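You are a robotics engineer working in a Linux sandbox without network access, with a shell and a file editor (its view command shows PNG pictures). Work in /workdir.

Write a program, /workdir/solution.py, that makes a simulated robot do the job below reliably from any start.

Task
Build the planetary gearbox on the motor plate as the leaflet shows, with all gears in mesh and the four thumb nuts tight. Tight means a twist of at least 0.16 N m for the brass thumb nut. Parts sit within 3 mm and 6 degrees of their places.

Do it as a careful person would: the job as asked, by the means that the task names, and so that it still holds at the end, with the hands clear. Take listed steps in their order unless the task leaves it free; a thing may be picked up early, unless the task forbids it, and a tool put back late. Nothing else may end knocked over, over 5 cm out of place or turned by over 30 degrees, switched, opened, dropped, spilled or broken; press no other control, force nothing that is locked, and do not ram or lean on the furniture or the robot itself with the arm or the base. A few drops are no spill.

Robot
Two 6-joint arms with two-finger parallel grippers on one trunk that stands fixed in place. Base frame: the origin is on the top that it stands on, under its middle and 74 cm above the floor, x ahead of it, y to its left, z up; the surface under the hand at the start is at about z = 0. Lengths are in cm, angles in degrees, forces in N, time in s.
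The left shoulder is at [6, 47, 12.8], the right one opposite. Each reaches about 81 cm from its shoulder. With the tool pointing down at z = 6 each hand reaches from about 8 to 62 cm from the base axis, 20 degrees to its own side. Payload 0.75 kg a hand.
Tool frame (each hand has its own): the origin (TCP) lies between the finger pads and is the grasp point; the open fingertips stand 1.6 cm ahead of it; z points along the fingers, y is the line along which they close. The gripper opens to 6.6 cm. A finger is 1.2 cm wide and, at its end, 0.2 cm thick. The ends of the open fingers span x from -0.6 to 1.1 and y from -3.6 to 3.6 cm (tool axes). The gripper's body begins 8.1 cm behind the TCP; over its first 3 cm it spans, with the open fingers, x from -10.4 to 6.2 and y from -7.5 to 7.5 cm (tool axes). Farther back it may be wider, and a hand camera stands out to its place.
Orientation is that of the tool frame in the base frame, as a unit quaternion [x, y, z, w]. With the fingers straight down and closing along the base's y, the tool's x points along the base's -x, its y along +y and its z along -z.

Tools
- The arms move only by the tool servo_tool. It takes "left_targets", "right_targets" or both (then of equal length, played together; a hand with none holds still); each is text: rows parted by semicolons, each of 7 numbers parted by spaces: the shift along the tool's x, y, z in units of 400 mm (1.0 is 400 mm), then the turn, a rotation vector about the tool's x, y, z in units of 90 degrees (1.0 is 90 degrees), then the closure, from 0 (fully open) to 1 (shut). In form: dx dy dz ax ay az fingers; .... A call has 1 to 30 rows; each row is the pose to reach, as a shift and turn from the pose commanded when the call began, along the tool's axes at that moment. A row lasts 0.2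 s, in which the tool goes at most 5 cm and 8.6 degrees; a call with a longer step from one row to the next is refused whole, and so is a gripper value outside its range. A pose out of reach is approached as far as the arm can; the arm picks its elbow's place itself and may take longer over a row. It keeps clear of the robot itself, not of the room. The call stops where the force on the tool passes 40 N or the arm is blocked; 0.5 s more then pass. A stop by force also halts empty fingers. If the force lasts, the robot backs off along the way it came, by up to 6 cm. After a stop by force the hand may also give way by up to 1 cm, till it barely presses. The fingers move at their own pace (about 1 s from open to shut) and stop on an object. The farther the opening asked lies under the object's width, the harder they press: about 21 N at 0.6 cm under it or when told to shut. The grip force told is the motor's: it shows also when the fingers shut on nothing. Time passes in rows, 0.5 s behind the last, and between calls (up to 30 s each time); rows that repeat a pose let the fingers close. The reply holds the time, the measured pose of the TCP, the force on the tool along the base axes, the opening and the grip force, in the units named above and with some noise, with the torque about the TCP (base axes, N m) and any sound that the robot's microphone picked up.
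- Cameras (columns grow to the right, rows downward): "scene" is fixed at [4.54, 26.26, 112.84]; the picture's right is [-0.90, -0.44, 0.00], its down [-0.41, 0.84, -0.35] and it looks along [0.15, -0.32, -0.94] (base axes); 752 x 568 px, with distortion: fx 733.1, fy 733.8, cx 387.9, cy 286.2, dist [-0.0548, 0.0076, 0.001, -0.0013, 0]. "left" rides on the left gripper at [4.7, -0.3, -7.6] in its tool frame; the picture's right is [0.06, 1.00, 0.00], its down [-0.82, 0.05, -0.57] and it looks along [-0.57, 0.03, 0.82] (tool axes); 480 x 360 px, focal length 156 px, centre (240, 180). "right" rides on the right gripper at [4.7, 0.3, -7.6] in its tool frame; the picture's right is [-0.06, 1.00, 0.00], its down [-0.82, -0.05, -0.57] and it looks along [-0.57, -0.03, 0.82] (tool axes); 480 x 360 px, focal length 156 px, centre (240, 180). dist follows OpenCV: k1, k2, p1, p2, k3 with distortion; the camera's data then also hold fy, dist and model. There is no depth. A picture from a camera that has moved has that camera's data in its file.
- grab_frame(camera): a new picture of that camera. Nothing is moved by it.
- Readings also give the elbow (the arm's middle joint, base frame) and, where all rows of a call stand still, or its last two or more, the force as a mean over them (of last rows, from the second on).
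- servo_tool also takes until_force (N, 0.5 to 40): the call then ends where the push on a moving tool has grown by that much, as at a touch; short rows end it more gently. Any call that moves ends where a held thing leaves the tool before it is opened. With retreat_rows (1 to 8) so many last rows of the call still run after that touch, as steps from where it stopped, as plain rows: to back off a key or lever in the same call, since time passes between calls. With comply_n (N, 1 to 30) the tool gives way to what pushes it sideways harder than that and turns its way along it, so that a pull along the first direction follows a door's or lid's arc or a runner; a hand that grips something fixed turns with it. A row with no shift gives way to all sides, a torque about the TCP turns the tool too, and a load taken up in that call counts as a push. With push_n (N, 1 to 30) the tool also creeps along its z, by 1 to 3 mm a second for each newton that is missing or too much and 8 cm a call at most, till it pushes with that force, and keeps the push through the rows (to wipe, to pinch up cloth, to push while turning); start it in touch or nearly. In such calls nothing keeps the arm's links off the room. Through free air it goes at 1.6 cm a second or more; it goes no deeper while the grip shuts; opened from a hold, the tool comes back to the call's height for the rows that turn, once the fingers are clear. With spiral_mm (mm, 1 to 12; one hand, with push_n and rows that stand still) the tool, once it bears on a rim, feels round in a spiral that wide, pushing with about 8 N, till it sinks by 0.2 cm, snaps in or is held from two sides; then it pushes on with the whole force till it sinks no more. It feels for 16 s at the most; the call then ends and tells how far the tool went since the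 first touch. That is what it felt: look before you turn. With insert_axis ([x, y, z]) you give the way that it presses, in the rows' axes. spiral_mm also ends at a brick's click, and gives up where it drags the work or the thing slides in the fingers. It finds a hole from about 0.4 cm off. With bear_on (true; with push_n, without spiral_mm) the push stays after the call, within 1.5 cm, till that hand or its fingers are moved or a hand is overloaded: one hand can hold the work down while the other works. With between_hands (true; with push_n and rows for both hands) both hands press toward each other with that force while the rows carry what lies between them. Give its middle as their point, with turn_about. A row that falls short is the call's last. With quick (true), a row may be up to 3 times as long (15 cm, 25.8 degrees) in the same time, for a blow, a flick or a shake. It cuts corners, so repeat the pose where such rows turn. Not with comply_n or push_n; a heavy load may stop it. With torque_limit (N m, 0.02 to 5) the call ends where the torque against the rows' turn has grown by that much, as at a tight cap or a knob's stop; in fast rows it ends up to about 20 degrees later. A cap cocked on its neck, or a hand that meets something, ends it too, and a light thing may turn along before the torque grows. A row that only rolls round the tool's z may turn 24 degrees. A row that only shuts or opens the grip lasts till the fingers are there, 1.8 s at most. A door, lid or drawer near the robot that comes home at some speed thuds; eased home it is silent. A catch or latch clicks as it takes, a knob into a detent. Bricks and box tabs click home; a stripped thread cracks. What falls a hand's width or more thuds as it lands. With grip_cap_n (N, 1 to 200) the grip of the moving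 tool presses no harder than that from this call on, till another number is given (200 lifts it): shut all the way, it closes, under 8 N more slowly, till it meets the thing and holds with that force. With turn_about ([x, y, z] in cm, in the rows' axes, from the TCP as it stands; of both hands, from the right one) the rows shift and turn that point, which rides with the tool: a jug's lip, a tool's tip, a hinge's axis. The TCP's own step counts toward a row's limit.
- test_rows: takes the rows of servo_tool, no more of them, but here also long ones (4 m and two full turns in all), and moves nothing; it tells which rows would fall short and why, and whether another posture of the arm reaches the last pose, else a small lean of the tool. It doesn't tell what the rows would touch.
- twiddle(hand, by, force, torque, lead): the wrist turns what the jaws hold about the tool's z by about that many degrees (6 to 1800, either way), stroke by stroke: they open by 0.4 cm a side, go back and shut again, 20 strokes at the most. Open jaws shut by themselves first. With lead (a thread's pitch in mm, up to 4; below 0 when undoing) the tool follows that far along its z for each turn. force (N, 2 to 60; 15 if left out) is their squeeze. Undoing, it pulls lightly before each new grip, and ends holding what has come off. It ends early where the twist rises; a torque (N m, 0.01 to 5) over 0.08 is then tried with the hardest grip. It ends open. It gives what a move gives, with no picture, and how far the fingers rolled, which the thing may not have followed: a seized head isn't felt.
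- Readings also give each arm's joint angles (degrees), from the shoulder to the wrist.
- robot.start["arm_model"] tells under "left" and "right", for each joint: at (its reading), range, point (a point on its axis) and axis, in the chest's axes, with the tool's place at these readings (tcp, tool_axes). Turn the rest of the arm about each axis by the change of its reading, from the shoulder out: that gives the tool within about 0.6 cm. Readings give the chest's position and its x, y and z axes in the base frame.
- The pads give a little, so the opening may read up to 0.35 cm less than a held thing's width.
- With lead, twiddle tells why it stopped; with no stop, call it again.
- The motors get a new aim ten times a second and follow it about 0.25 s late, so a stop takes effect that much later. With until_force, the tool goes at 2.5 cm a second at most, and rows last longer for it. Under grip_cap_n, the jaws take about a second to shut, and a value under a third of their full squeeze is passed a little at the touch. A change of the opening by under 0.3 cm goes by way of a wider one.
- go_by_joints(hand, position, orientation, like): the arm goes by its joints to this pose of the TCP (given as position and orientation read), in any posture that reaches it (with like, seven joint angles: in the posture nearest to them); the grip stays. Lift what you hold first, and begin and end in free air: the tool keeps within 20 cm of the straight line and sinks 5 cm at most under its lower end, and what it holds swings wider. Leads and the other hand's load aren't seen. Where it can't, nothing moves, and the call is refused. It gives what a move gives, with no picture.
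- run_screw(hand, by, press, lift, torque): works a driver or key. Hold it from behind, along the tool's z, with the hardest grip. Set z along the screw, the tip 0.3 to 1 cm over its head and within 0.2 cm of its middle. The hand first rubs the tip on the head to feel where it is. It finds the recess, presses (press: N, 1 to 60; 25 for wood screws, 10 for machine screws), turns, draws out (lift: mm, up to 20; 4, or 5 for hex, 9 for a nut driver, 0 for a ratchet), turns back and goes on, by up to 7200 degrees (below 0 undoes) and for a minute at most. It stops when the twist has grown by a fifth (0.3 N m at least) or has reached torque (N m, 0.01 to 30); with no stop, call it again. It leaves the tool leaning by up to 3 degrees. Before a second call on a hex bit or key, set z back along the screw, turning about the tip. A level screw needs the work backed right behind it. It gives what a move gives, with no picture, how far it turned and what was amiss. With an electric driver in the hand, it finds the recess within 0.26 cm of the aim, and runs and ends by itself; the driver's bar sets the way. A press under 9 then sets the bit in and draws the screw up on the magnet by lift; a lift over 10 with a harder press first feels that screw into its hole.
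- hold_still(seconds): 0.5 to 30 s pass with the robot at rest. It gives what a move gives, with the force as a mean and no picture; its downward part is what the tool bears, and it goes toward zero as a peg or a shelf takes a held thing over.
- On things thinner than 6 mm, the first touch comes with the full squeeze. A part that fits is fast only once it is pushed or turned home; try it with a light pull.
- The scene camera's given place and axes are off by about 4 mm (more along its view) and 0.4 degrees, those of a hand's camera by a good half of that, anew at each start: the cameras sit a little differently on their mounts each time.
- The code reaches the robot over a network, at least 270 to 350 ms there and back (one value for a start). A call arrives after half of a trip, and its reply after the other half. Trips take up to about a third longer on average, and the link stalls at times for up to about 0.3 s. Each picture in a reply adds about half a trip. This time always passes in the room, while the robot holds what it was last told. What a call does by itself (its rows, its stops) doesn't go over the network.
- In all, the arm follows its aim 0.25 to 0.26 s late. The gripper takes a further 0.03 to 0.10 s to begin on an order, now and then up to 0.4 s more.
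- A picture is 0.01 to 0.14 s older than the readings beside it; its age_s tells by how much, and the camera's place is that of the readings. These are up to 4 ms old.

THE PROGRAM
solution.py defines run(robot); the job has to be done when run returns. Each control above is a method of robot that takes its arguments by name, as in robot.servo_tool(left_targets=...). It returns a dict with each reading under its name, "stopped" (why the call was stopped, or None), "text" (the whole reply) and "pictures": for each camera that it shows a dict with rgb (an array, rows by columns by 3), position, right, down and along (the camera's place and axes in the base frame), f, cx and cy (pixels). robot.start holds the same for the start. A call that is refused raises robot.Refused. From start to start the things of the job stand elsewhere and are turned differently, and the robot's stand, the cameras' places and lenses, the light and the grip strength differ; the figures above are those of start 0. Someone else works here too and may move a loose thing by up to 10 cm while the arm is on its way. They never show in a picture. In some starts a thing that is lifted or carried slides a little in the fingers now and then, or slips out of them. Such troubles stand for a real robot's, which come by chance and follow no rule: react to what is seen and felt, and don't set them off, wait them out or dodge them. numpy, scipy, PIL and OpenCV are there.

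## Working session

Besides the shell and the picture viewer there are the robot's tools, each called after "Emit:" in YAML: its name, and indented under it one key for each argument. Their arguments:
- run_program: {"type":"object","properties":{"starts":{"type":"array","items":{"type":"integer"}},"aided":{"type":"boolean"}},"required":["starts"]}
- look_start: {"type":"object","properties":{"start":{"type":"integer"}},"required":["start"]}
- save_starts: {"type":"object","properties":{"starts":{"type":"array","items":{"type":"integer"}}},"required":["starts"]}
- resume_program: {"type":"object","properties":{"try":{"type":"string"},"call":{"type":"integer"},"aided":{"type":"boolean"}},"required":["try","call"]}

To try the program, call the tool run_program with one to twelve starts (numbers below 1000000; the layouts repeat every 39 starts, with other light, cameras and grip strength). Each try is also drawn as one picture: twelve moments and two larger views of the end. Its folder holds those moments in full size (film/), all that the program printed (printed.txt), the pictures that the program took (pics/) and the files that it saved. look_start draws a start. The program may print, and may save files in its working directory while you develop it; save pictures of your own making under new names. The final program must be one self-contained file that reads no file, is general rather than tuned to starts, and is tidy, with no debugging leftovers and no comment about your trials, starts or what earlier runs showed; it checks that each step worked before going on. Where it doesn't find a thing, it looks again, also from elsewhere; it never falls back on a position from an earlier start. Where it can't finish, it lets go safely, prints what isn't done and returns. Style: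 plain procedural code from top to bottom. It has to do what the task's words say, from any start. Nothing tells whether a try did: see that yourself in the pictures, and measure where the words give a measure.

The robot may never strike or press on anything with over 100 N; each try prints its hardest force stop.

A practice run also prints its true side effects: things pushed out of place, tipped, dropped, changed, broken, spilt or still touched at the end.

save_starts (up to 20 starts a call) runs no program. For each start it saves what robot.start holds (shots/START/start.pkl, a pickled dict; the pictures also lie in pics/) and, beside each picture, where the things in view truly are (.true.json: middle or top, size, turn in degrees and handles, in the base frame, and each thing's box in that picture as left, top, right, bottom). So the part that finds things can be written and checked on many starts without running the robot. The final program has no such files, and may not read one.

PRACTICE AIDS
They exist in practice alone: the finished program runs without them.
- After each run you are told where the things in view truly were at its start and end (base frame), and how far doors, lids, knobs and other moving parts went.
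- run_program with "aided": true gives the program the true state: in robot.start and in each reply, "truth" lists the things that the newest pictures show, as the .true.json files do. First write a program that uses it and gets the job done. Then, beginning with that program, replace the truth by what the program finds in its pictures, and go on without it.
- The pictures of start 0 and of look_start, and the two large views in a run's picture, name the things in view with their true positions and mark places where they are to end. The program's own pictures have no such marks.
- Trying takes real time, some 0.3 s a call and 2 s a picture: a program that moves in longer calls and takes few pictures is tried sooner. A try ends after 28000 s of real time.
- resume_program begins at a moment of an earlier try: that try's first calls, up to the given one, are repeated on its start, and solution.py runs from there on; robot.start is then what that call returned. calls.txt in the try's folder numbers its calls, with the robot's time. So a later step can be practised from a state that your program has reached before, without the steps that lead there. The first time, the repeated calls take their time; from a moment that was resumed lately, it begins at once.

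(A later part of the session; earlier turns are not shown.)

Emit:
run_program:
  starts: [19,20,21,23,24,25,26,27,28]
  aided: true

```text
start 19: the program ran to its end; ended at 1955 s after 949 calls; force stops 0; side effects: none; picture: runs/042_start19/film.png
truly, at the start (base frame, cm): sun gear middle [24.6, -10.9, 1.7], turned -65.0 degrees; planet bearing middle [44.6, -31.1, 0.6], turned -88.0 degrees; planet gear middle [22.3, 15.4, 1.2], turned -170.0 degrees; pin spacer middle [27.6, -33.5, 1.3], turned 174.0 degrees; planet bearing middle [15.4, -24.6, 0.6], turned 76.0 degrees; planet gear middle [8.6, -9.7, 1.2], turned 29.0 degrees; pin spacer middle [10.5, -29.9, 1.3], turned -27.0 degrees; planet bearing middle [47.2, -21.1, 0.6], turned -32.0 degrees; planet gear middle [46.4, 16.4, 1.2], turned 109.0 degrees; pin spacer middle [53.5, -19.4, 1.3], turned 0.0 degrees; planet bearing middle [33.1, -36.2, 0.6], turned 23.0 degrees; planet gear middle [45.4, -4.6, 1.2], turned -109.0 degrees; pin spacer middle [19.9, -4.8, 1.3], turned -171.0 degrees; ring gear middle [25.8, 28.5, 1.2], turned -91.0 degrees; cross brace middle [56.1, 34.6, 0.5], turned -156.0 degrees; brass thumb nut middle [36.2, 42.8, 0.9], turned 83.0 degrees
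truly, at the end (base frame, cm): sun gear middle [33.5, 5.0, 7.6], turned -51.0 degrees; planet gear middle [30.8, 2.4, 7.1], turned 136.0 degrees; pin spacer middle [30.9, 7.7, 8.4], turned -146.0 degrees; planet gear middle [36.1, 2.3, 7.1], turned 45.0 degrees; planet gear middle [30.9, 7.8, 7.1], turned 69.0 degrees; pin spacer middle [36.1, 2.3, 8.4], turned 35.0 degrees; planet gear middle [36.2, 7.6, 7.1], turned 158.0 degrees; pin spacer middle [30.8, 2.4, 8.4], turned -161.0 degrees; ring gear middle [33.4, 5.0, 7.0], turned -120.0 degrees; cross brace middle [33.5, 5.0, 10.2], turned 134.0 degrees; brass thumb nut middle [30.8, 2.4, 11.5], turned 156.0 degrees; brass thumb nut middle [30.8, 7.7, 11.5], turned -100.0 degrees; brass thumb nut middle [36.1, 7.7, 11.5], turned 128.0 degrees; brass thumb nut middle [36.2, 2.4, 11.5], turned 115.0 degrees; clamp nut middle [27.0, -49.0, 8.4], turned -90.0 degrees; fan guard middle [27.0, -57.0, 6.2], turned -90.0 degrees

start 20: the program ran to its end; ended at 2030 s after 996 calls; force stops 0; side effects: none; picture: runs/042_start20/film.png
truly, at the start (base frame, cm): sun gear middle [41.6, -18.1, 1.7], turned 3.0 degrees; planet bearing middle [39.7, -24.2, 0.6], turned -165.0 degrees; planet gear middle [43.0, -2.5, 1.2], turned 134.0 degrees; pin spacer middle [12.1, -13.3, 1.3], turned -89.0 degrees; planet bearing middle [32.2, -27.2, 0.6], turned -72.0 degrees; planet gear middle [50.7, -32.6, 1.2], turned 43.0 degrees; pin spacer middle [24.9, -39.1, 1.3], turned -140.0 degrees; planet bearing middle [24.5, -26.6, 0.6], turned 101.0 degrees; planet gear middle [0.0, -28.2, 1.2], turned -33.0 degrees; pin spacer middle [33.9, -36.1, 1.3], turned -36.0 degrees; planet bearing middle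 [18.4, -24.0, 0.6], turned -15.0 degrees; planet gear middle [31.5, -16.0, 1.2], turned -140.0 degrees; pin spacer middle [5.0, -14.5, 1.3], turned 85.0 degrees; ring gear middle [22.7, 19.7, 1.2], turned -80.0 degrees; cross brace middle [40.3, 22.6, 0.5], turned -157.0 degrees; brass thumb nut middle [10.3, 6.0, 0.9], turned -179.0 degrees
truly, at the end (base frame, cm): sun gear middle [28.5, 0.0, 7.6], turned 20.0 degrees; planet gear middle [31.1, 2.6, 7.1], turned 134.0 degrees; pin spacer middle [23.5, -0.1, 6.5], turned -174.0 degrees; planet gear middle [31.1, -2.6, 7.1], turned -80.0 degrees; pin spacer middle [28.5, -5.1, 6.4], turned 92.0 degrees; planet gear middle [25.9, -2.6, 7.1], turned -88.0 degrees; pin spacer middle [25.8, -2.7, 8.4], turned 7.0 degrees; planet gear middle [25.9, 2.6, 7.1], turned -78.0 degrees; pin spacer middle [31.1, -2.7, 8.3], turned 82.0 degrees; ring gear middle [28.3, 0.0, 7.0], turned -91.0 degrees; cross brace middle [28.5, 0.0, 10.0], turned -135.0 degrees; brass thumb nut middle [31.2, 2.7, 11.5], turned 99.0 degrees; brass thumb nut middle [31.2, -2.7, 11.5], turned 151.0 degrees; brass thumb nut middle [25.8, -2.7, 11.5], turned -16.0 degrees; brass thumb nut middle [25.8, 2.7, 11.5], turned 153.0 degrees; clamp nut middle [22.0, -54.0, 8.4], turned -90.0 degrees
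truly, parts that move: teal kit box right lid wing turns from 90 (shut) to 0 (open) degrees: 0 at the start, 0 to 0 on the way, 0 at the end; teal kit box right back ear turns from 90 (shut) to 0 (open) degrees: 0 at the start, 0 to 0 on the way, 0 at the end

start 21: the program ran to its end; ended at 1139 s after 572 calls; force stops 0; side effects: none; picture: runs/042_start21/film.png
truly, at the start (base frame, cm): sun gear middle [45.7, -0.3, 1.7], turned 98.0 degrees; planet bearing middle [46.2, -29.1, 0.6], turned 81.0 degrees; planet gear middle [40.7, -21.2, 1.2], turned -174.0 degrees; pin spacer middle [30.1, -14.8, 1.3], turned 51.0 degrees; planet bearing middle [17.3, -11.8, 0.6], turned 37.0 degrees; planet gear middle [23.8, -5.9, 1.2], turned 25.0 degrees; pin spacer middle [37.4, -9.1, 1.3], turned 13.0 degrees; planet bearing middle [30.4, -9.4, 0.6], turned 163.0 degrees; planet gear middle [16.7, 2.7, 1.2], turned 27.0 degrees; pin spacer middle [31.5, -5.4, 1.3], turned -50.0 degrees; planet bearing middle [25.1, 20.9, 0.6], turned 70.0 degrees; planet gear middle [23.2, -25.8, 1.2], turned 130.0 degrees; pin spacer middle [42.7, -16.0, 1.3], turned -123.0 degrees; ring gear middle [6.4, 22.4, 1.2], turned -134.0 degrees; cross brace middle [45.4, 51.8, 0.5], turned -121.0 degrees; brass thumb nut middle [43.9, 33.9, 0.9], turned -55.0 degrees
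truly, at the end (base frame, cm): sun gear middle [33.5, 10.0, 7.6], turned -64.0 degrees; planet bearing middle [30.9, 7.3, 6.5], turned 119.0 degrees; planet gear middle [17.8, 17.1, 1.2], turned 134.0 degrees; pin spacer middle [30.1, -14.8, 1.3], turned 51.0 degrees; planet gear middle [30.9, 12.8, 7.1], turned -84.0 degrees; pin spacer middle [37.4, -9.1, 1.3], turned 13.0 degrees; planet bearing middle [36.1, 12.6, 6.5], turned 106.0 degrees; planet gear middle [36.1, 7.3, 7.1], turned 55.0 degrees; pin spacer middle [31.5, -5.4, 1.3], turned -50.0 degrees; planet gear middle [36.1, 12.6, 7.1], turned 7.0 degrees; pin spacer middle [42.7, -16.0, 1.3], turned -123.0 degrees; ring gear middle [6.4, 22.4, 1.2], turned -134.0 degrees; cross brace middle [45.4, 51.8, 0.5], turned -121.0 degrees; brass thumb nut middle [43.9, 33.9, 0.9], turned -55.0 degrees; brass thumb nut middle [22.5, 45.2, 0.9], turned -130.0 degrees; brass thumb nut middle [45.7, 19.7, 0.9], turned 30.0 degrees

start 23: the program ran to its end; ended at 2650 s after 1480 calls; force stops 160, the hardest at 50 N; side effects: none; picture: runs/042_start23/film.png
truly, at the start (base frame, cm): sun gear middle [30.9, -17.4, 1.7], turned -70.0 degrees; planet bearing middle [42.0, -5.2, 0.6], turned 127.0 degrees; planet gear middle [21.6, 24.7, 1.2], turned 128.0 degrees; pin spacer middle [11.9, 0.6, 1.3], turned -111.0 degrees; planet bearing middle [21.5, -8.4, 0.6], turned -18.0 degrees; planet gear middle [18.7, 10.6, 1.2], turned 37.0 degrees; pin spacer middle [54.6, -8.6, 1.3], turned 178.0 degrees; planet bearing middle [30.4, -5.0, 0.6], turned -47.0 degrees; planet gear middle [36.2, -1.5, 1.2], turned 93.0 degrees; pin spacer middle [36.1, 5.2, 1.3], turned 173.0 degrees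; planet bearing middle [45.5, 15.3, 0.6], turned 72.0 degrees; planet gear middle [60.8, -12.2, 1.2], turned -19.0 degrees; pin spacer middle [54.9, -2.3, 1.3], turned -48.0 degrees; ring gear middle [34.1, 44.9, 1.2], turned -86.0 degrees; cross brace middle [28.9, 59.9, 0.5], turned -2.0 degrees; brass thumb nut middle [48.8, 54.2, 0.9], turned -152.0 degrees
truly, at the end (base frame, cm): sun gear middle [33.5, 20.0, 7.6], turned 46.0 degrees; planet bearing middle [33.1, 16.8, 6.9], turned -74.0 degrees; planet gear middle [36.2, 17.3, 7.1], turned 124.0 degrees; pin spacer middle [11.9, 0.6, 1.3], turned -111.0 degrees; planet bearing middle [30.8, 22.7, 6.5], turned 1.0 degrees; planet gear middle [18.2, 11.2, 1.2], turned 119.0 degrees; pin spacer middle [54.6, -8.6, 1.3], turned 178.0 degrees; planet gear middle [33.2, 20.2, 9.3], turned 103.0 degrees; pin spacer middle [36.1, 5.2, 1.3], turned 173.0 degrees; planet gear middle [60.8, -12.2, 1.2], turned -19.0 degrees; pin spacer middle [54.9, -2.3, 1.3], turned -48.0 degrees; ring gear middle [34.1, 44.9, 1.2], turned -86.0 degrees; cross brace middle [28.9, 59.9, 0.5], turned -2.0 degrees; brass thumb nut middle [48.8, 54.2, 0.9], turned -152.0 degrees; brass thumb nut middle [16.1, 36.1, 0.9], turned -104.0 degrees; brass thumb nut middle [17.7, 53.7, 0.9], turned -40.0 degrees

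start 24: the program ran to its end; ended at 528 s after 267 calls; force stops 0; side effects: none; picture: runs/042_start24/film.png
truly, at the start (base frame, cm): sun gear middle [46.4, 6.2, 1.7], turned -123.0 degrees; planet bearing middle [48.1, -16.4, 0.6], turned 150.0 degrees; planet gear middle [28.2, -18.8, 1.2], turned -63.0 degrees; pin spacer middle [41.6, -36.5, 1.3], turned 77.0 degrees; planet bearing middle [40.6, -17.2, 0.6], turned 135.0 degrees; planet gear middle [17.5, 3.7, 1.2], turned 37.0 degrees; pin spacer middle [41.0, -26.3, 1.3], turned 68.0 degrees; planet bearing middle [46.9, -8.9, 0.6], turned 27.0 degrees; planet gear middle [30.5, -32.5, 1.2], turned -109.0 degrees; pin spacer middle [51.3, -25.4, 1.3], turned 160.0 degrees; planet bearing middle [8.8, -21.6, 0.6], turned -84.0 degrees; planet gear middle [19.5, -8.6, 1.2], turned 24.0 degrees; pin spacer middle [61.5, -28.5, 1.3], turned 68.0 degrees; ring gear middle [25.6, 21.3, 1.2], turned -64.0 degrees; cross brace middle [29.6, 37.4, 0.5], turned -2.0 degrees; brass thumb nut middle [46.2, 28.1, 0.9], turned 18.0 degrees
truly, at the end (base frame, cm): sun gear middle [51.8, -1.5, 1.7], turned -179.0 degrees; planet bearing middle [48.1, -16.4, 0.6], turned 150.0 degrees; planet gear middle [28.2, -18.8, 1.2], turned -63.0 degrees; pin spacer middle [41.6, -36.5, 1.3], turned 77.0 degrees; planet bearing middle [40.6, -17.2, 0.6], turned 135.0 degrees; planet gear middle [17.5, 3.7, 1.2], turned 37.0 degrees; pin spacer middle [41.0, -26.3, 1.3], turned 68.0 degrees; planet bearing middle [46.9, -8.9, 0.6], turned 27.0 degrees; planet gear middle [30.5, -32.5, 1.2], turned -109.0 degrees; pin spacer middle [51.3, -25.4, 1.3], turned 160.0 degrees; planet bearing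 middle [8.8, -21.6, 0.6], turned -84.0 degrees; planet gear middle [19.5, -8.6, 1.2], turned 24.0 degrees; pin spacer middle [61.5, -28.5, 1.3], turned 68.0 degrees; ring gear middle [25.6, 21.3, 1.2], turned -64.0 degrees; cross brace middle [29.6, 37.4, 0.5], turned -2.0 degrees; brass thumb nut middle [46.2, 28.1, 0.9], turned 18.0 degrees

start 25: the program ran to its end; ended at 1805 s after 885 calls; force stops 0; side effects: none; picture: runs/042_start25/film.png
truly, at the start (base frame, cm): sun gear middle [66.6, -27.2, 1.7], turned -92.0 degrees; planet bearing middle [42.0, -46.2, 0.6], turned 83.0 degrees; planet gear middle [20.8, 0.9, 1.2], turned 96.0 degrees; pin spacer middle [27.3, -20.8, 1.3], turned -174.0 degrees; planet bearing middle [19.6, -37.1, 0.6], turned 175.0 degrees; planet gear middle [21.1, -30.4, 1.2], turned 28.0 degrees; pin spacer middle [19.7, -15.8, 1.3], turned -10.0 degrees; planet bearing middle [39.9, -40.9, 0.6], turned 66.0 degrees; planet gear middle [39.1, -22.2, 1.2], turned 43.0 degrees; pin spacer middle [33.5, -31.1, 1.3], turned 17.0 degrees; planet bearing middle [12.4, -36.1, 0.6], turned 85.0 degrees; planet gear middle [32.2, -46.9, 1.2], turned -38.0 degrees; pin spacer middle [47.3, -29.0, 1.3], turned -62.0 degrees; ring gear middle [18.0, 13.7, 1.2], turned -170.0 degrees; cross brace middle [50.3, 28.8, 0.5], turned -12.0 degrees; brass thumb nut middle [46.1, 9.3, 0.9], turned -59.0 degrees
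truly, at the end (base frame, cm): sun gear middle [33.5, -5.0, 7.6], turned -78.0 degrees; planet gear middle [30.8, -2.3, 7.1], turned -156.0 degrees; planet gear middle [36.1, -7.6, 7.1], turned 106.0 degrees; planet bearing middle [30.9, -7.6, 6.5], turned 96.0 degrees; planet gear middle [38.7, -22.5, 1.2], turned 33.0 degrees; planet gear middle [36.2, -2.4, 7.1], turned -24.0 degrees; ring gear middle [33.5, -5.0, 7.0], turned -98.0 degrees; cross brace middle [33.5, -5.0, 10.2], turned -45.0 degrees; brass thumb nut middle [33.4, -0.2, 7.0], turned 1.0 degrees; brass thumb nut middle [30.9, -7.6, 11.5], turned -125.0 degrees; brass thumb nut middle [30.8, -2.3, 11.5], turned 42.0 degrees; clamp nut middle [27.0, -59.0, 8.4], turned -90.0 degrees; burnt stepper driver middle [23.5, -49.5, 1.2], turned -76.0 degrees; gear motor middle [23.5, 49.0, 0.9], turned -70.0 degrees; fan guard middle [27.0, -67.0, 6.2], turned -90.0 degrees; cooling fan middle [27.0, -67.0, 5.9], turned -90.0 degrees
truly, parts that move: teal kit box right lid wing turns from 90 (shut) to 0 (open) degrees: 0 at the start, 0 to 0 on the way, 0 at the end; teal kit box right back ear turns from 90 (shut) to 0 (open) degrees: 0 at the start, 0 to 0 on the way, 0 at the end; teal kit box right side turns from 90 (shut) to 0 (open) degrees: 0 at the start, 0 to 0 on the way, 0 at the end; teal kit box lid turns from 90 (shut) to 0 (open) degrees: 0 at the start, 0 to 0 on the way, 0 at the end

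start 26: the program ran to its end; ended at 2289 s after 1159 calls; force stops 0; side effects: none; picture: runs/042_start26/film.png
truly, at the start (base frame, cm): sun gear middle [45.6, -4.6, 1.7], turned 69.0 degrees; planet bearing middle [16.9, -7.1, 0.6], turned -102.0 degrees; planet gear middle [22.2, -32.3, 1.2], turned -65.0 degrees; pin spacer middle [48.7, -42.9, 1.3], turned 26.0 degrees; planet bearing middle [23.8, -46.2, 0.6], turned -129.0 degrees; planet gear middle [39.2, -38.8, 1.2], turned -104.0 degrees; pin spacer middle [17.6, -24.3, 1.3], turned 137.0 degrees; planet bearing middle [25.6, -41.0, 0.6], turned 84.0 degrees; planet gear middle [15.4, -0.7, 1.2], turned 66.0 degrees; pin spacer middle [14.6, -28.7, 1.3], turned -132.0 degrees; planet bearing middle [41.3, -24.4, 0.6], turned 28.0 degrees; planet gear middle [31.7, -25.1, 1.2], turned -168.0 degrees; pin spacer middle [24.4, -23.8, 1.3], turned 166.0 degrees; ring gear middle [32.0, 12.0, 1.2], turned -56.0 degrees; cross brace middle [56.6, 20.8, 0.5], turned 79.0 degrees; brass thumb nut middle [13.7, 28.5, 0.9], turned 107.0 degrees
truly, at the end (base frame, cm): sun gear middle [33.5, -10.0, 7.6], turned 141.0 degrees; planet gear middle [36.1, -7.4, 7.1], turned -49.0 degrees; planet gear middle [30.9, -12.7, 7.1], turned -68.0 degrees; planet gear middle [30.8, -7.5, 7.1], turned 84.0 degrees; pin spacer middle [33.3, -5.3, 7.2], turned -9.0 degrees; planet gear middle [36.2, -12.7, 7.1], turned 100.0 degrees; ring gear middle [33.5, -10.2, 7.0], turned -113.0 degrees; cross brace middle [33.5, -10.0, 10.2], turned -135.0 degrees; brass thumb nut middle [30.9, -7.3, 11.5], turned 27.0 degrees; brass thumb nut middle [36.2, -7.3, 11.5], turned 102.0 degrees; brass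 thumb nut middle [30.9, -12.6, 11.5], turned -148.0 degrees; brass thumb nut middle [36.2, -12.6, 11.5], turned 157.0 degrees; clamp nut middle [27.0, -64.0, 8.4], turned -90.0 degrees; burnt stepper driver middle [23.5, -54.5, 1.2], turned -76.0 degrees; gear motor middle [23.5, 44.0, 0.9], turned -70.0 degrees; teal kit box right back ear middle [22.0, 53.6, 0.2], turned to 0.0 degrees (shut 90.0, open 0.0)
truly, parts that move: teal kit box right lid wing turns from 90 (shut) to 0 (open) degrees: 0 at the start, 0 to 0 on the way, 0 at the end; teal kit box right back ear turns from 90 (shut) to 0 (open) degrees: 0 at the start, 0 to 0 on the way, 0 at the end

start 27: the program ran to its end; ended at 2438 s after 1222 calls; force stops 0; side effects: gb nut on the floor; picture: runs/042_start27/film.png
truly, at the start (base frame, cm): sun gear middle [45.7, -0.5, 1.7], turned -19.0 degrees; planet bearing middle [27.2, -19.7, 0.6], turned -55.0 degrees; planet gear middle [38.9, -17.4, 1.2], turned -90.0 degrees; pin spacer middle [23.1, 2.0, 1.3], turned -67.0 degrees; planet bearing middle [45.0, 9.0, 0.6], turned 103.0 degrees; planet gear middle [18.5, 9.4, 1.2], turned -84.0 degrees; pin spacer middle [18.1, 0.4, 1.3], turned -64.0 degrees; planet bearing middle [15.8, -35.5, 0.6], turned -26.0 degrees; planet gear middle [9.2, -16.8, 1.2], turned 172.0 degrees; pin spacer middle [1.2, -15.2, 1.3], turned 108.0 degrees; planet bearing middle [50.3, 18.1, 0.6], turned -9.0 degrees; planet gear middle [41.4, -27.1, 1.2], turned 71.0 degrees; pin spacer middle [17.4, -19.2, 1.3], turned 67.0 degrees; ring gear middle [22.7, 23.5, 1.2], turned 29.0 degrees; cross brace middle [40.7, 23.7, 0.5], turned 125.0 degrees; brass thumb nut middle [53.2,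 35.0, 0.9], turned -96.0 degrees
truly, at the end (base frame, cm): sun gear middle [33.5, 5.0, 7.6], turned 42.0 degrees; planet gear middle [36.0, 2.4, 7.1], turned -54.0 degrees; pin spacer middle [38.4, 5.5, 7.0], turned 143.0 degrees; planet gear middle [30.8, 7.7, 7.1], turned -52.0 degrees; planet gear middle [36.1, 7.7, 7.1], turned 139.0 degrees; planet gear middle [30.9, 2.4, 7.1], turned 76.0 degrees; ring gear middle [33.3, 5.0, 7.0], turned 8.0 degrees; cross brace middle [33.4, 5.0, 10.2], turned 45.0 degrees; brass thumb nut middle [36.2, 2.4, 11.5], turned -157.0 degrees; brass thumb nut middle [-35.6, -114.9, -72.7], turned -97.0 degrees; brass thumb nut middle [30.8, 7.7, 11.5], turned -140.0 degrees; brass thumb nut middle [30.8, 2.4, 11.5], turned 123.0 degrees; clamp nut middle [27.0, -49.0, 8.4], turned -90.0 degrees; fan guard middle [27.0, -57.0, 6.2], turned -90.0 degrees; cooling fan middle [27.0, -57.0, 5.9], turned -90.0 degrees; fan deck middle [27.0, -57.0, 4.8], turned -90.0 degrees
truly, parts that move: teal kit box right lid wing turns from 90 (shut) to 0 (open) degrees: 0 at the start, 0 to 0 on the way, 0 at the end; teal kit box right back ear turns from 90 (shut) to 0 (open) degrees: 0 at the start, 0 to 0 on the way, 0 at the end; teal kit box right side turns from 90 (shut) to 0 (open) degrees: 0 at the start, 0 to 0 on the way, 0 at the end; teal kit box lid turns from 90 (shut) to 0 (open) degrees: -0 at the start, -0 to -0 on the way, -0 at the end; teal kit box back wall turns from 90 (shut) to 0 (open) degrees: -0 at the start, -0 to -0 on the way, -0 at the end

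start 28: the program ran to its end; ended at 1660 s after 805 calls; force stops 0; side effects: none; picture: runs/042_start28/film.png
truly, at the start (base frame, cm): sun gear middle [35.7, -37.5, 1.7], turned -100.0 degrees; planet bearing middle [15.5, -2.5, 0.6], turned 140.0 degrees; planet gear middle [41.0, -24.8, 1.2], turned 104.0 degrees; pin spacer middle [24.5, -35.6, 1.3], turned -178.0 degrees; planet bearing middle [17.4, -9.0, 0.6], turned 78.0 degrees; planet gear middle [32.3, -47.4, 1.2], turned -59.0 degrees; pin spacer middle [46.5, -18.1, 1.3], turned -99.0 degrees; planet bearing middle [48.5, -3.6, 0.6], turned -19.0 degrees; planet gear middle [25.4, -21.2, 1.2], turned 136.0 degrees; pin spacer middle [16.7, -31.4, 1.3], turned 83.0 degrees; planet bearing middle [48.1, -37.7, 0.6], turned -168.0 degrees; planet gear middle [45.8, -12.3, 1.2], turned 78.0 degrees; pin spacer middle [48.6, -26.6, 1.3], turned 60.0 degrees; ring gear middle [23.3, 16.7, 1.2], turned -101.0 degrees; cross brace middle [43.8, 20.8, 0.5], turned 179.0 degrees; brass thumb nut middle [34.8, 35.9, 0.9], turned 163.0 degrees
truly, at the end (base frame, cm): sun gear middle [33.5, -5.0, 7.6], turned -24.0 degrees; planet gear middle [30.8, -7.6, 7.1], turned 115.0 degrees; planet gear middle [30.8, -2.5, 7.1], turned 35.0 degrees; planet gear middle [36.1, -2.3, 7.1], turned 123.0 degrees; pin spacer middle [30.8, -7.6, 8.4], turned 81.0 degrees; planet gear middle [36.2, -7.6, 7.1], turned -107.0 degrees; ring gear middle [33.6, -5.1, 7.0], turned -48.0 degrees; cross brace middle [33.5, -5.0, 10.2], turned 135.0 degrees; brass thumb nut middle [36.2, -2.3, 11.5], turned 105.0 degrees; brass thumb nut middle [36.2, -7.6, 11.5], turned -104.0 degrees; brass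 thumb nut middle [30.9, -7.6, 11.5], turned 98.0 degrees; brass thumb nut middle [30.8, -2.3, 11.5], turned 164.0 degrees; clamp nut middle [27.0, -59.0, 8.4], turned -90.0 degrees; burnt stepper driver middle [23.5, -49.5, 1.2], turned -76.0 degrees; gear motor middle [23.5, 49.0, 0.9], turned -70.0 degrees; fan guard middle [27.0, -67.0, 6.2], turned -90.0 degrees
```

```bash
cd /workdir; ls; wc -l src/*; ls runs | tail -30
```

```text
__pycache__
cal2.pkl
exp
final.sh
kin.pkl
kin2.pkl
loc20.pkl
loc28.pkl
loc33.pkl
mk.sh
mv.pkl
pics
plates.pkl
pv.pkl
rests.pkl
runs
seq28.pkl
shots
sight.pkl
solution.py
src
src_028
src_033
src_035
src_041
start0
teeth.pkl
tools
view
  192 src/a_base.py
  177 src/b_move.py
  177 src/c_sight.py
  140 src/d_parts.py
   44 src/devlib.py
  211 src/e_survey.py
  237 src/f_plan.py
  103 src/g_start.py
   75 src/g_stray.py
  461 src/h_job.py
   46 src/z_dev.py
 1863 total
036_start7
036_start8
036_start9
037_start10
037_start12
037_start13
037_start14
037_start15
037_start16
037_start17
037_start18
037_start4
037_start5
037_start8
037_start9
038_start107
038_start108
038_start109
039_start109
040_start109
041_start109
042_start19
042_start20
042_start21
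042_start23
042_start24
042_start25
042_start26
042_start27
042_start28
```

```bash
cd /workdir; cat src/a_base.py src/b_move.py
```

```text
"""Builds the planetary gearbox on the motor plate. Lengths are in cm, angles in radians."""
import cv2
import numpy as np
from scipy.spatial.transform import Rotation

HANDS = ('left', 'right')
DEG = np.pi / 180
UP = np.array([0.0, 0.0, 1.0])

# The arm and its gripper.
UPPER_ARM, FOREARM, WRIST_TO_TCP, ELBOW_BEND = 30.59, 30.0, 19.973, 11.31 * DEG
FOOT_RADIUS, FOOT_TOP = 11.3, 8.9  # the robot keeps its hands out of this space round each arm's foot
FULL_OPENING = 6.6
TIP = 1.58
FINGER_EDGES = np.array([[[0.788, 0.117, 1.819], [1.899, 2.462, -3.686]],
                         [[-2.987, 0.795, -6.238], [-0.311, 0.054, 1.041]]])
FINGER_CORNERS = np.array([[0.86, 0.0, 1.6], [-0.15, 0.0, 1.6], [0.86, 0.22, 1.6], [2.0, 2.5, -3.8],
                           [1.9, 0.6, -3.8], [-2.8, 0.7, -5.6], [-2.4, 0.9, -7.0], [-2.4, 2.5, -7.0]])
FINGER_BOSS = np.array([[2.05 + 0.95 * np.cos(a), y, -5.0 + 0.95 * np.sin(a)]
                        for a in np.arange(8) * np.pi / 4 for y in (0.7, 2.6)]
                       + [[x, y, z] for x, z in ((2.0, -6.8), (-2.4, -7.0), (-2.6, -5.6)) for y in (0.8, 2.6)])

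# The motor plate on its board; the pins' top is measured from the plate.
PLATE_HALF, PLATE_THICK, PLATE_TOP, BOARD_HALF = 7.46, 0.47, 5.75, (7.8, 9.6)
ORBIT, PIN_TOP, TOOTH_TOP = 3.75, 5.66, 1.2

# The parts, in the leaflet's order. profile: radii and heights; filled: the share of its outline that has its colour;
# grip: the fingertips' height, the place along the pads, the width; entry and seat: heights of its foot over the plate;
# rests: the tilts, in degrees, in which it may lie after a fall; waist: the height and width at which it is then taken.
PARTS = {
    'sun': dict(count=1, height=3.3, profile=[(1.7, 0), (1.7, 1.2), (0.94, 3.3)], filled=(0.3, 2),
                grip=(1.8, 0.3, 1.9), entry=2.25, seat=0.17, teeth=12, pitch_radius=1.5, rests=(108,), waist=(2.4, 1.9)),
    'bearing': dict(count=4, height=1.1, profile=[(1.1, 0), (1.1, 1.1)], filled=(0.2, 2),
                    grip=(0.2, 0.3, 2.2), entry=PIN_TOP, seat=0.22, rests=(90,), waist=(0.6, 2.2)),
    'planet': dict(count=4, height=2.3, profile=[(2.45, 0), (2.45, 1.2), (1.48, 2.3)], filled=(0.3, 2),
                   grip=(1.42, 0.3, 3.0), entry=1.35, seat=0.22, teeth=18, pitch_radius=2.25, rests=(90, 180), waist=(0.6, 4.9)),
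    'ring': dict(count=1, height=2.4, profile=[(7.15, 0), (7.15, 2.4)], filled=(0.1, 0.7),
                 grip=(1.62, 0.3, 0.85), entry=1.35, seat=0.0, teeth=48, pitch_radius=6.0),
    'spacer': dict(count=4, height=2.6, profile=[(0.65, 0), (0.65, 2.6)], filled=(0.3, 2),
                   grip=(1.5, 0.3, 1.3), entry=PIN_TOP, seat=1.32, rests=(90,), waist=(1.55, 1.3)),
    'brace': dict(count=1, height=1.0, profile=[(4.3, 0), (4.3, 1.0)], filled=(0.2, 0.8),
                  grip=(0.2, 0.35, 3.45), entry=PIN_TOP, seat=3.9),
    'nut': dict(count=4, height=1.7, profile=[(0.8, 0), (1.2, 0.72), (1.2, 1.7)], filled=(0.2, 2),
                grip=(0.7, 0.1, 2.35), entry=PIN_TOP, seat=4.92, rests=(57, 90, 180), waist=(1.1, 2.35))}
RING_WALL = 6.72

ARM = {hand: {} for hand in HANDS}
JOB = {}


# ---------------------------------------------------------------- geometry

def rot_y(angle):
    c, s = np.cos(angle), np.sin(angle)
    return np.array([[c, 0, s], [0, 1, 0], [-s, 0, c]])


def rot_z(angle):
    c, s = np.cos(angle), np.sin(angle)
    return np.array([[c, -s, 0], [s, c, 0], [0, 0, 1]])


def pose(rotation, position):
    out = np.eye(4)
    out[:3, :3], out[:3, 3] = rotation, position
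    return out


def invert(frame):
    return pose(frame[:3, :3].T, -frame[:3, :3].T @ frame[:3, 3])


def apply(frame, points):
    return np.asarray(points, float) @ frame[:3, :3].T + frame[:3, 3]


def twist(six):
    """The pose given by a rotation vector and a shift."""
    return pose(cv2.Rodrigues(np.array(six[:3], float))[0], six[3:])


def untwist(frame):
    m = frame[:3, :3]
    axis = np.array([m[2, 1] - m[1, 2], m[0, 2] - m[2, 0], m[1, 0] - m[0, 1]]) / 2
    sine = np.sqrt(axis @ axis) + 1e-12
    return np.concatenate([axis * np.arctan2(sine, (m.trace() - 1) / 2) / sine, frame[:3, 3]])


def wrap(angle, period=2 * np.pi):
    return (angle + period / 2) % period - period / 2


def polar(radius, angle, z=0.0):
    return np.stack(np.broadcast_arrays(radius * np.cos(angle), radius * np.sin(angle), z), -1)


def facing(yaw, lean=0.0):
    """Fingers down, the camera looking toward yaw, the fingertips swung ahead by lean."""
    return rot_z(yaw) @ rot_y(np.pi - lean)


def solve(residuals, x, rounds):
    """Gauss-Newton steps; gives the solution and its information matrix."""
    for _ in range(rounds):
        r = residuals(x)
        slopes = np.stack([(residuals(x + step) - r) / 1e-5 for step in np.eye(len(x)) * 1e-5], 1)
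        information = slopes.T @ slopes
        x = x - np.linalg.solve(information, slopes.T @ r)
    return x, information


# ---------------------------------------------------------------- the arm's model

def forward(hand, q):
    base = rot_z(q[0])
    forearm = base @ rot_y(q[1] + q[2])
    tool = forearm @ rot_z(q[3]) @ rot_y(q[4]) @ rot_z(q[5])
    elbow = ARM[hand]['shoulder'] + UPPER_ARM * base @ rot_y(q[1] + ELBOW_BEND)[:, 2]
    return pose(tool, elbow + FOREARM * forearm[:, 2] + WRIST_TO_TCP * tool[:, 2])


def inverse(hand, tool):
    """Joint angles with the elbow up; a pose out of reach gives the stretched arm."""
    wrist = tool[:3, 3] - WRIST_TO_TCP * tool[:3, 2] - ARM[hand]['shoulder']
    span = np.clip(np.linalg.norm(wrist), 1, UPPER_ARM + FOREARM - 1e-6)
    heading, slope = np.arctan2(wrist[1], wrist[0]), np.arctan2(np.hypot(*wrist[:2]), wrist[2])
    upper = slope - np.arccos((UPPER_ARM ** 2 + span ** 2 - FOREARM ** 2) / (2 * UPPER_ARM * span)) - ELBOW_BEND
    fore = slope + np.arccos((FOREARM ** 2 + span ** 2 - UPPER_ARM ** 2) / (2 * FOREARM * span))
    m = (rot_z(heading) @ rot_y(fore)).T @ tool[:3, :3]
    return np.array([heading, upper, fore - upper, np.arctan2(m[1, 2], m[0, 2]),
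                     np.arccos(np.clip(m[2, 2], -1, 1)), np.arctan2(m[2, 1], -m[2, 0])])


# An arm's errors: six joint offsets, four sags under weight, the stand's tilt and shift, the camera's seat.
ERROR_SPREAD = np.r_[[2.5 * DEG] * 6, [0.2 * DEG] * 4, [0.3 * DEG] * 2, [0.15] * 2, [0.15 * DEG] * 3, [0.06] * 3]


def joint_errors(q, errors):
    upper, fore = np.sin(q[1] + ELBOW_BEND), np.sin(q[1] + q[2])
    roll = -fore * np.sin(q[3]) * np.sin(q[4])
    pitch = fore * np.cos(q[3]) * np.cos(q[4]) + np.cos(q[1] + q[2]) * np.sin(q[4])
    return errors[:6] + np.r_[0, errors[6:10] * [upper + 0.6 * fore, fore, roll, pitch], 0]


def stand(hand, errors):
    tilt, shoulder = twist(np.r_[errors[10:12], 0, errors[12:14], 0]), ARM[hand]['shoulder']
    tilt[:3, 3] += shoulder - tilt[:3, :3] @ shoulder
    return tilt


def true_tool(hand, q, errors=None):
    """Where the tool really is when its joints read q."""
    errors = ARM[hand]['errors'] if errors is None else errors
    return stand(hand, errors) @ forward(hand, q + joint_errors(q, errors))


def joints_for(hand, tool):
    """The joint readings at which the tool really has this pose."""
    errors = ARM[hand]['errors']
    q = inverse(hand, invert(stand(hand, errors)) @ tool)
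    return q - joint_errors(q - errors[:6], errors)


def camera_mount(hand, errors=None):
    errors = ARM[hand]['errors'] if errors is None else errors
    return ARM[hand]['mount'] @ twist(errors[14:])


def read_pose(reply, hand):
    return pose(Rotation.from_quat(reply[hand + '_orientation']).as_matrix(), reply[hand + '_position'])


def given_camera(picture):
    axes = np.stack([picture['right'], picture['down'], picture['along']], 1)
    return pose(Rotation.from_matrix(axes).as_matrix(), picture['position'])


def set_up(robot):
    JOB.update(robot=robot, sightings=[], plate=None, wood={}, parts=[], built=[], placers=[], lost=[], room=None,
               busy=None, surveys=0)
    for hand, arm in ARM.items():
        side = -1 if hand == 'left' else 1
        arm['shoulder'] = np.add(robot.start['arm_model'][hand]['point'][1], robot.start['chest position'])
        arm['errors'] = np.zeros(len(ERROR_SPREAD))
        arm['drawn mount'] = pose(rot_z(side * 3.45 * DEG), 0) @ pose(rot_y(-35 * DEG) @ rot_z(90 * DEG), [4.708, 0, -7.6])
        arm['mount'] = arm['drawn mount']
        arm['command'] = read_pose(robot.start, hand)
        arm['q'] = inverse(hand, arm['command'])
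        arm['closure'], arm['held'], arm['sure'] = 0.0, None, False
        arm['width'] = robot.start[hand + '_grip_width']
        arm['camera shift'] = (given_camera(robot.start['pictures'][hand]) - arm['command'] @ arm['mount'])[:3, 3] * [1, 1, 0]


# ---------------------------------------------------------------- moving the arms

LONGEST_SPAN = 60.0


def tool_now(hand):
    return true_tool(hand, ARM[hand]['q'])


def shifted(frame, shift):
    return pose(frame[:3, :3], frame[:3, 3] + shift)


def take_readings(reply):
    for hand, arm in ARM.items():
        tool = read_pose(reply, hand)
        arm['q'], arm['width'] = inverse(hand, tool), reply[hand + '_grip_width']
        arm['twist'] = -tool[:3, 2] @ reply[hand + '_wrist_torque']


def send(hand, steps, **options):
    """One call of the servo with rows of turn and shift; gives why the robot stopped short, or None."""
    arm = ARM[hand]
    rows = ';'.join(' '.join('%.6f' % value for value in (*step[3:] / 40, *step[:3] / (90 * DEG), arm['closure']))
                    for step in steps)
    reply = JOB['robot'].servo_tool(**{hand + '_targets': rows}, **options)
    take_readings(reply)
    stop = reply['stopped'] or next((key for key in reply if 'out of reach' in key), None)
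    if stop:
        guess_command(hand)
    else:
        arm['command'] = arm['command'] @ twist(steps[-1])
    return stop


def play(hand, joint_rows):
    """Sends rows of commanded joint angles as tool poses; False if the robot stopped short."""
    commands = [ARM[hand]['command']]
    for q in joint_rows:
        start = commands[-1]
        step = untwist(invert(start) @ forward(hand, q))
        count = int(max(np.linalg.norm(step[:3]) / (8.3 * DEG), np.linalg.norm(step[3:]) / 4.8)) + 1
        commands += [start @ twist(step * (k + 1) / count) for k in range(count)]
    return not any(send(hand, [untwist(invert(ARM[hand]['command']) @ command) for command in commands[first:first + 20]])
                   for first in range(1, len(commands), 20))


def roll(hand, angle, pace, **options):
    """Turns the last joint alone to this angle; gives why it stopped short, or None."""
    by = angle - inverse(hand, ARM[hand]['command'])[5]
    return send(hand, np.linspace(0, [0, 0, by, 0, 0, 0], int(abs(by) / pace) + 2)[1:], **options)


def friction_lag(q, way):
    """How far weight and friction hold each joint from its command; way is 1 or -1 as it turns, 0 at rest."""
    load = np.sin(q[1] + ELBOW_BEND) + 0.95 * np.sin(q[1] + q[2])
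    return (np.array([0, 0.79 * load, 0.3, 0, 0.05, 0]) - way * np.array([0.15, 0.54 * load, 0.45, 0.15, 0.25, 0.2])) * DEG


def guess_command(hand):
    """After a stop, the pose that the arm was last told is known only from where it rests."""
    arm = ARM[hand]
    arm['command'], arm['sure'] = forward(hand, arm['q'] - friction_lag(arm['q'], 0)), False


def know_command(hand):
    """Commands the pose that the arm has, so that later rows start from a known pose."""
    arm = ARM[hand]
    if not arm['sure']:
        guess_command(hand)
        try:
            take_readings(JOB['robot'].go_by_joints(hand=hand, position=list(arm['command'][:3, 3]),
                                                    orientation=list(Rotation.from_matrix(arm['command'][:3, :3]).as_quat())))
        except JOB['robot'].Refused:
            return
        arm['sure'] = True


def follow(hand, path):
    """Takes the joints through these readings, leading each one by what its friction holds back."""
    last, rows = ARM[hand]['q'], []
    for q in path:
        rows.append(q - friction_lag(q, np.clip((q - last) / (0.05 * DEG), -1, 1)))
        last = q
    return play(hand, rows + rows[-1:])


def glide(hand, goal, step=1.0):
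    """Moves the tool in a straight line to a pose nearby."""
    start = tool_now(hand)
    way = untwist(invert(start) @ goal)
    count = int(max(np.linalg.norm(way[3:]) / step, np.linalg.norm(way[:3]) / (6 * DEG))) + 1
    return follow(hand, [joints_for(hand, start @ twist(way * (k + 1) / count)) for k in range(count)])


def fine_joints(hand, point):
    """Joint turns per cm of shift of a point of the tool, by the waist, the shoulder and the wrist's pitch alone."""
    q = ARM[hand]['q']
    slopes = np.stack([apply(true_tool(hand, q + np.eye(6)[k] * 1e-4), point) - apply(true_tool(hand, q), point)
                       for k in (0, 1, 4)], 1) / 1e-4
    return np.eye(6)[:, [0, 1, 4]] @ np.linalg.inv(slopes)


def work_in(hand, point, goal, stir, wiggle=0.0, rows=14):
    """Lowers a point of the tool to a place below it by the shoulder alone, stirring and twisting more and more on the way."""
    q, slopes = ARM[hand]['q'], fine_joints(hand, point)
    miss, commands = goal - apply(tool_now(hand), point), []
    for k in range(1, rows + 1):
        share = min(k / 10, 1)
        aim = q + slopes @ (miss * [1, 1, share] + polar(stir * share * (k < rows), k * 2 * np.pi / 5))
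        aim[5] += wiggle * k / rows * (k < rows) * np.sin(k * 2 * np.pi / 7)
        commands.append(aim - friction_lag(aim, np.array([0, 1, 0, 0, 0, 0])))
    return play(hand, commands)


def rest_at(hand, q):
    """Lets the arm come to rest at these joint readings, with its last joint as it is."""
    q = np.r_[q[:5], ARM[hand]['q'][5]]
    play(hand, [q - friction_lag(q, 0)] * 3)


def want_opening(hand, opening):
    ARM[hand]['closure'] = float(np.clip(1 - opening / FULL_OPENING, 0, 1))


def set_opening(hand, opening):
    want_opening(hand, opening)
    return play(hand, [inverse(hand, ARM[hand]['command'])] * 3)


def holds(hand):
    held = ARM[hand]['held']
    return held is not None and held['widths'][0] < ARM[hand]['width'] < held['widths'][1]


def stance(hand, tool):
    """A pose as heading and distance from the shoulder, height, yaw from that heading, and lean."""
    x, y = tool[:2, 3] - ARM[hand]['shoulder'][:2]
    heading, yaw = np.arctan2(y, x), np.arctan2(-tool[0, 1], tool[1, 1])
    return np.array([heading, np.hypot(x, y), tool[2, 3], wrap(yaw - heading), np.arctan2(-tool[2, 0], -tool[2, 2])])


def stance_pose(hand, values):
    heading, distance, z, yaw, lean = values
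    return pose(facing(heading + yaw, lean), ARM[hand]['shoulder'] * [1, 1, 0] + polar(distance, heading, z))


def span(hand, tool):
    """How far the wrist has to be from the shoulder."""
    return np.linalg.norm(tool[:3, 3] - WRIST_TO_TCP * tool[:3, 2] - ARM[hand]['shoulder'])


def within_reach(hand, tool):
    """This pose, drawn toward the shoulder as far as the arm needs it."""
    wrist = tool[:3, 3] - WRIST_TO_TCP * tool[:3, 2] - ARM[hand]['shoulder']
    share = np.sqrt(max((LONGEST_SPAN + 0.1) ** 2 - wrist[2] ** 2, 1)) / np.hypot(*wrist[:2])
    return shifted(tool, wrist * [1, 1, 0] * min(share - 1, 0))


def route(hand, start, goal, height, farthest):
    """Up to a height, round the shoulder no farther out than given, and down."""
    ends = [stance(hand, start), stance(hand, goal)]
    raised = [np.r_[end[:2], max(end[2], height), end[3:]] for end in ends]
    drawn_in = [np.r_[end[0], min(end[1], farthest), end[2:]] for end in raised]
    corners, path = [ends[0], raised[0], *drawn_in, raised[1], ends[1]], []
    for a, b in zip(corners, corners[1:]):
        change = abs(b - a)
        count = int(np.ceil(max(np.hypot(change[0] * max(a[1], b[1]), np.hypot(change[1], change[2])) / 3.5,
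                                np.hypot((b - a)[[0, 3]].sum(), change[4]) / (7.5 * DEG))))
        path += [stance_pose(hand, values) for values in np.linspace(a, b, count + 1)[1:]]
    return [within_reach(hand, tool) for tool in path[:-1] + [goal]]


def look(hand):
    return make_view(hand, JOB['robot'].grab_frame(camera=hand)['pictures'][hand])
```

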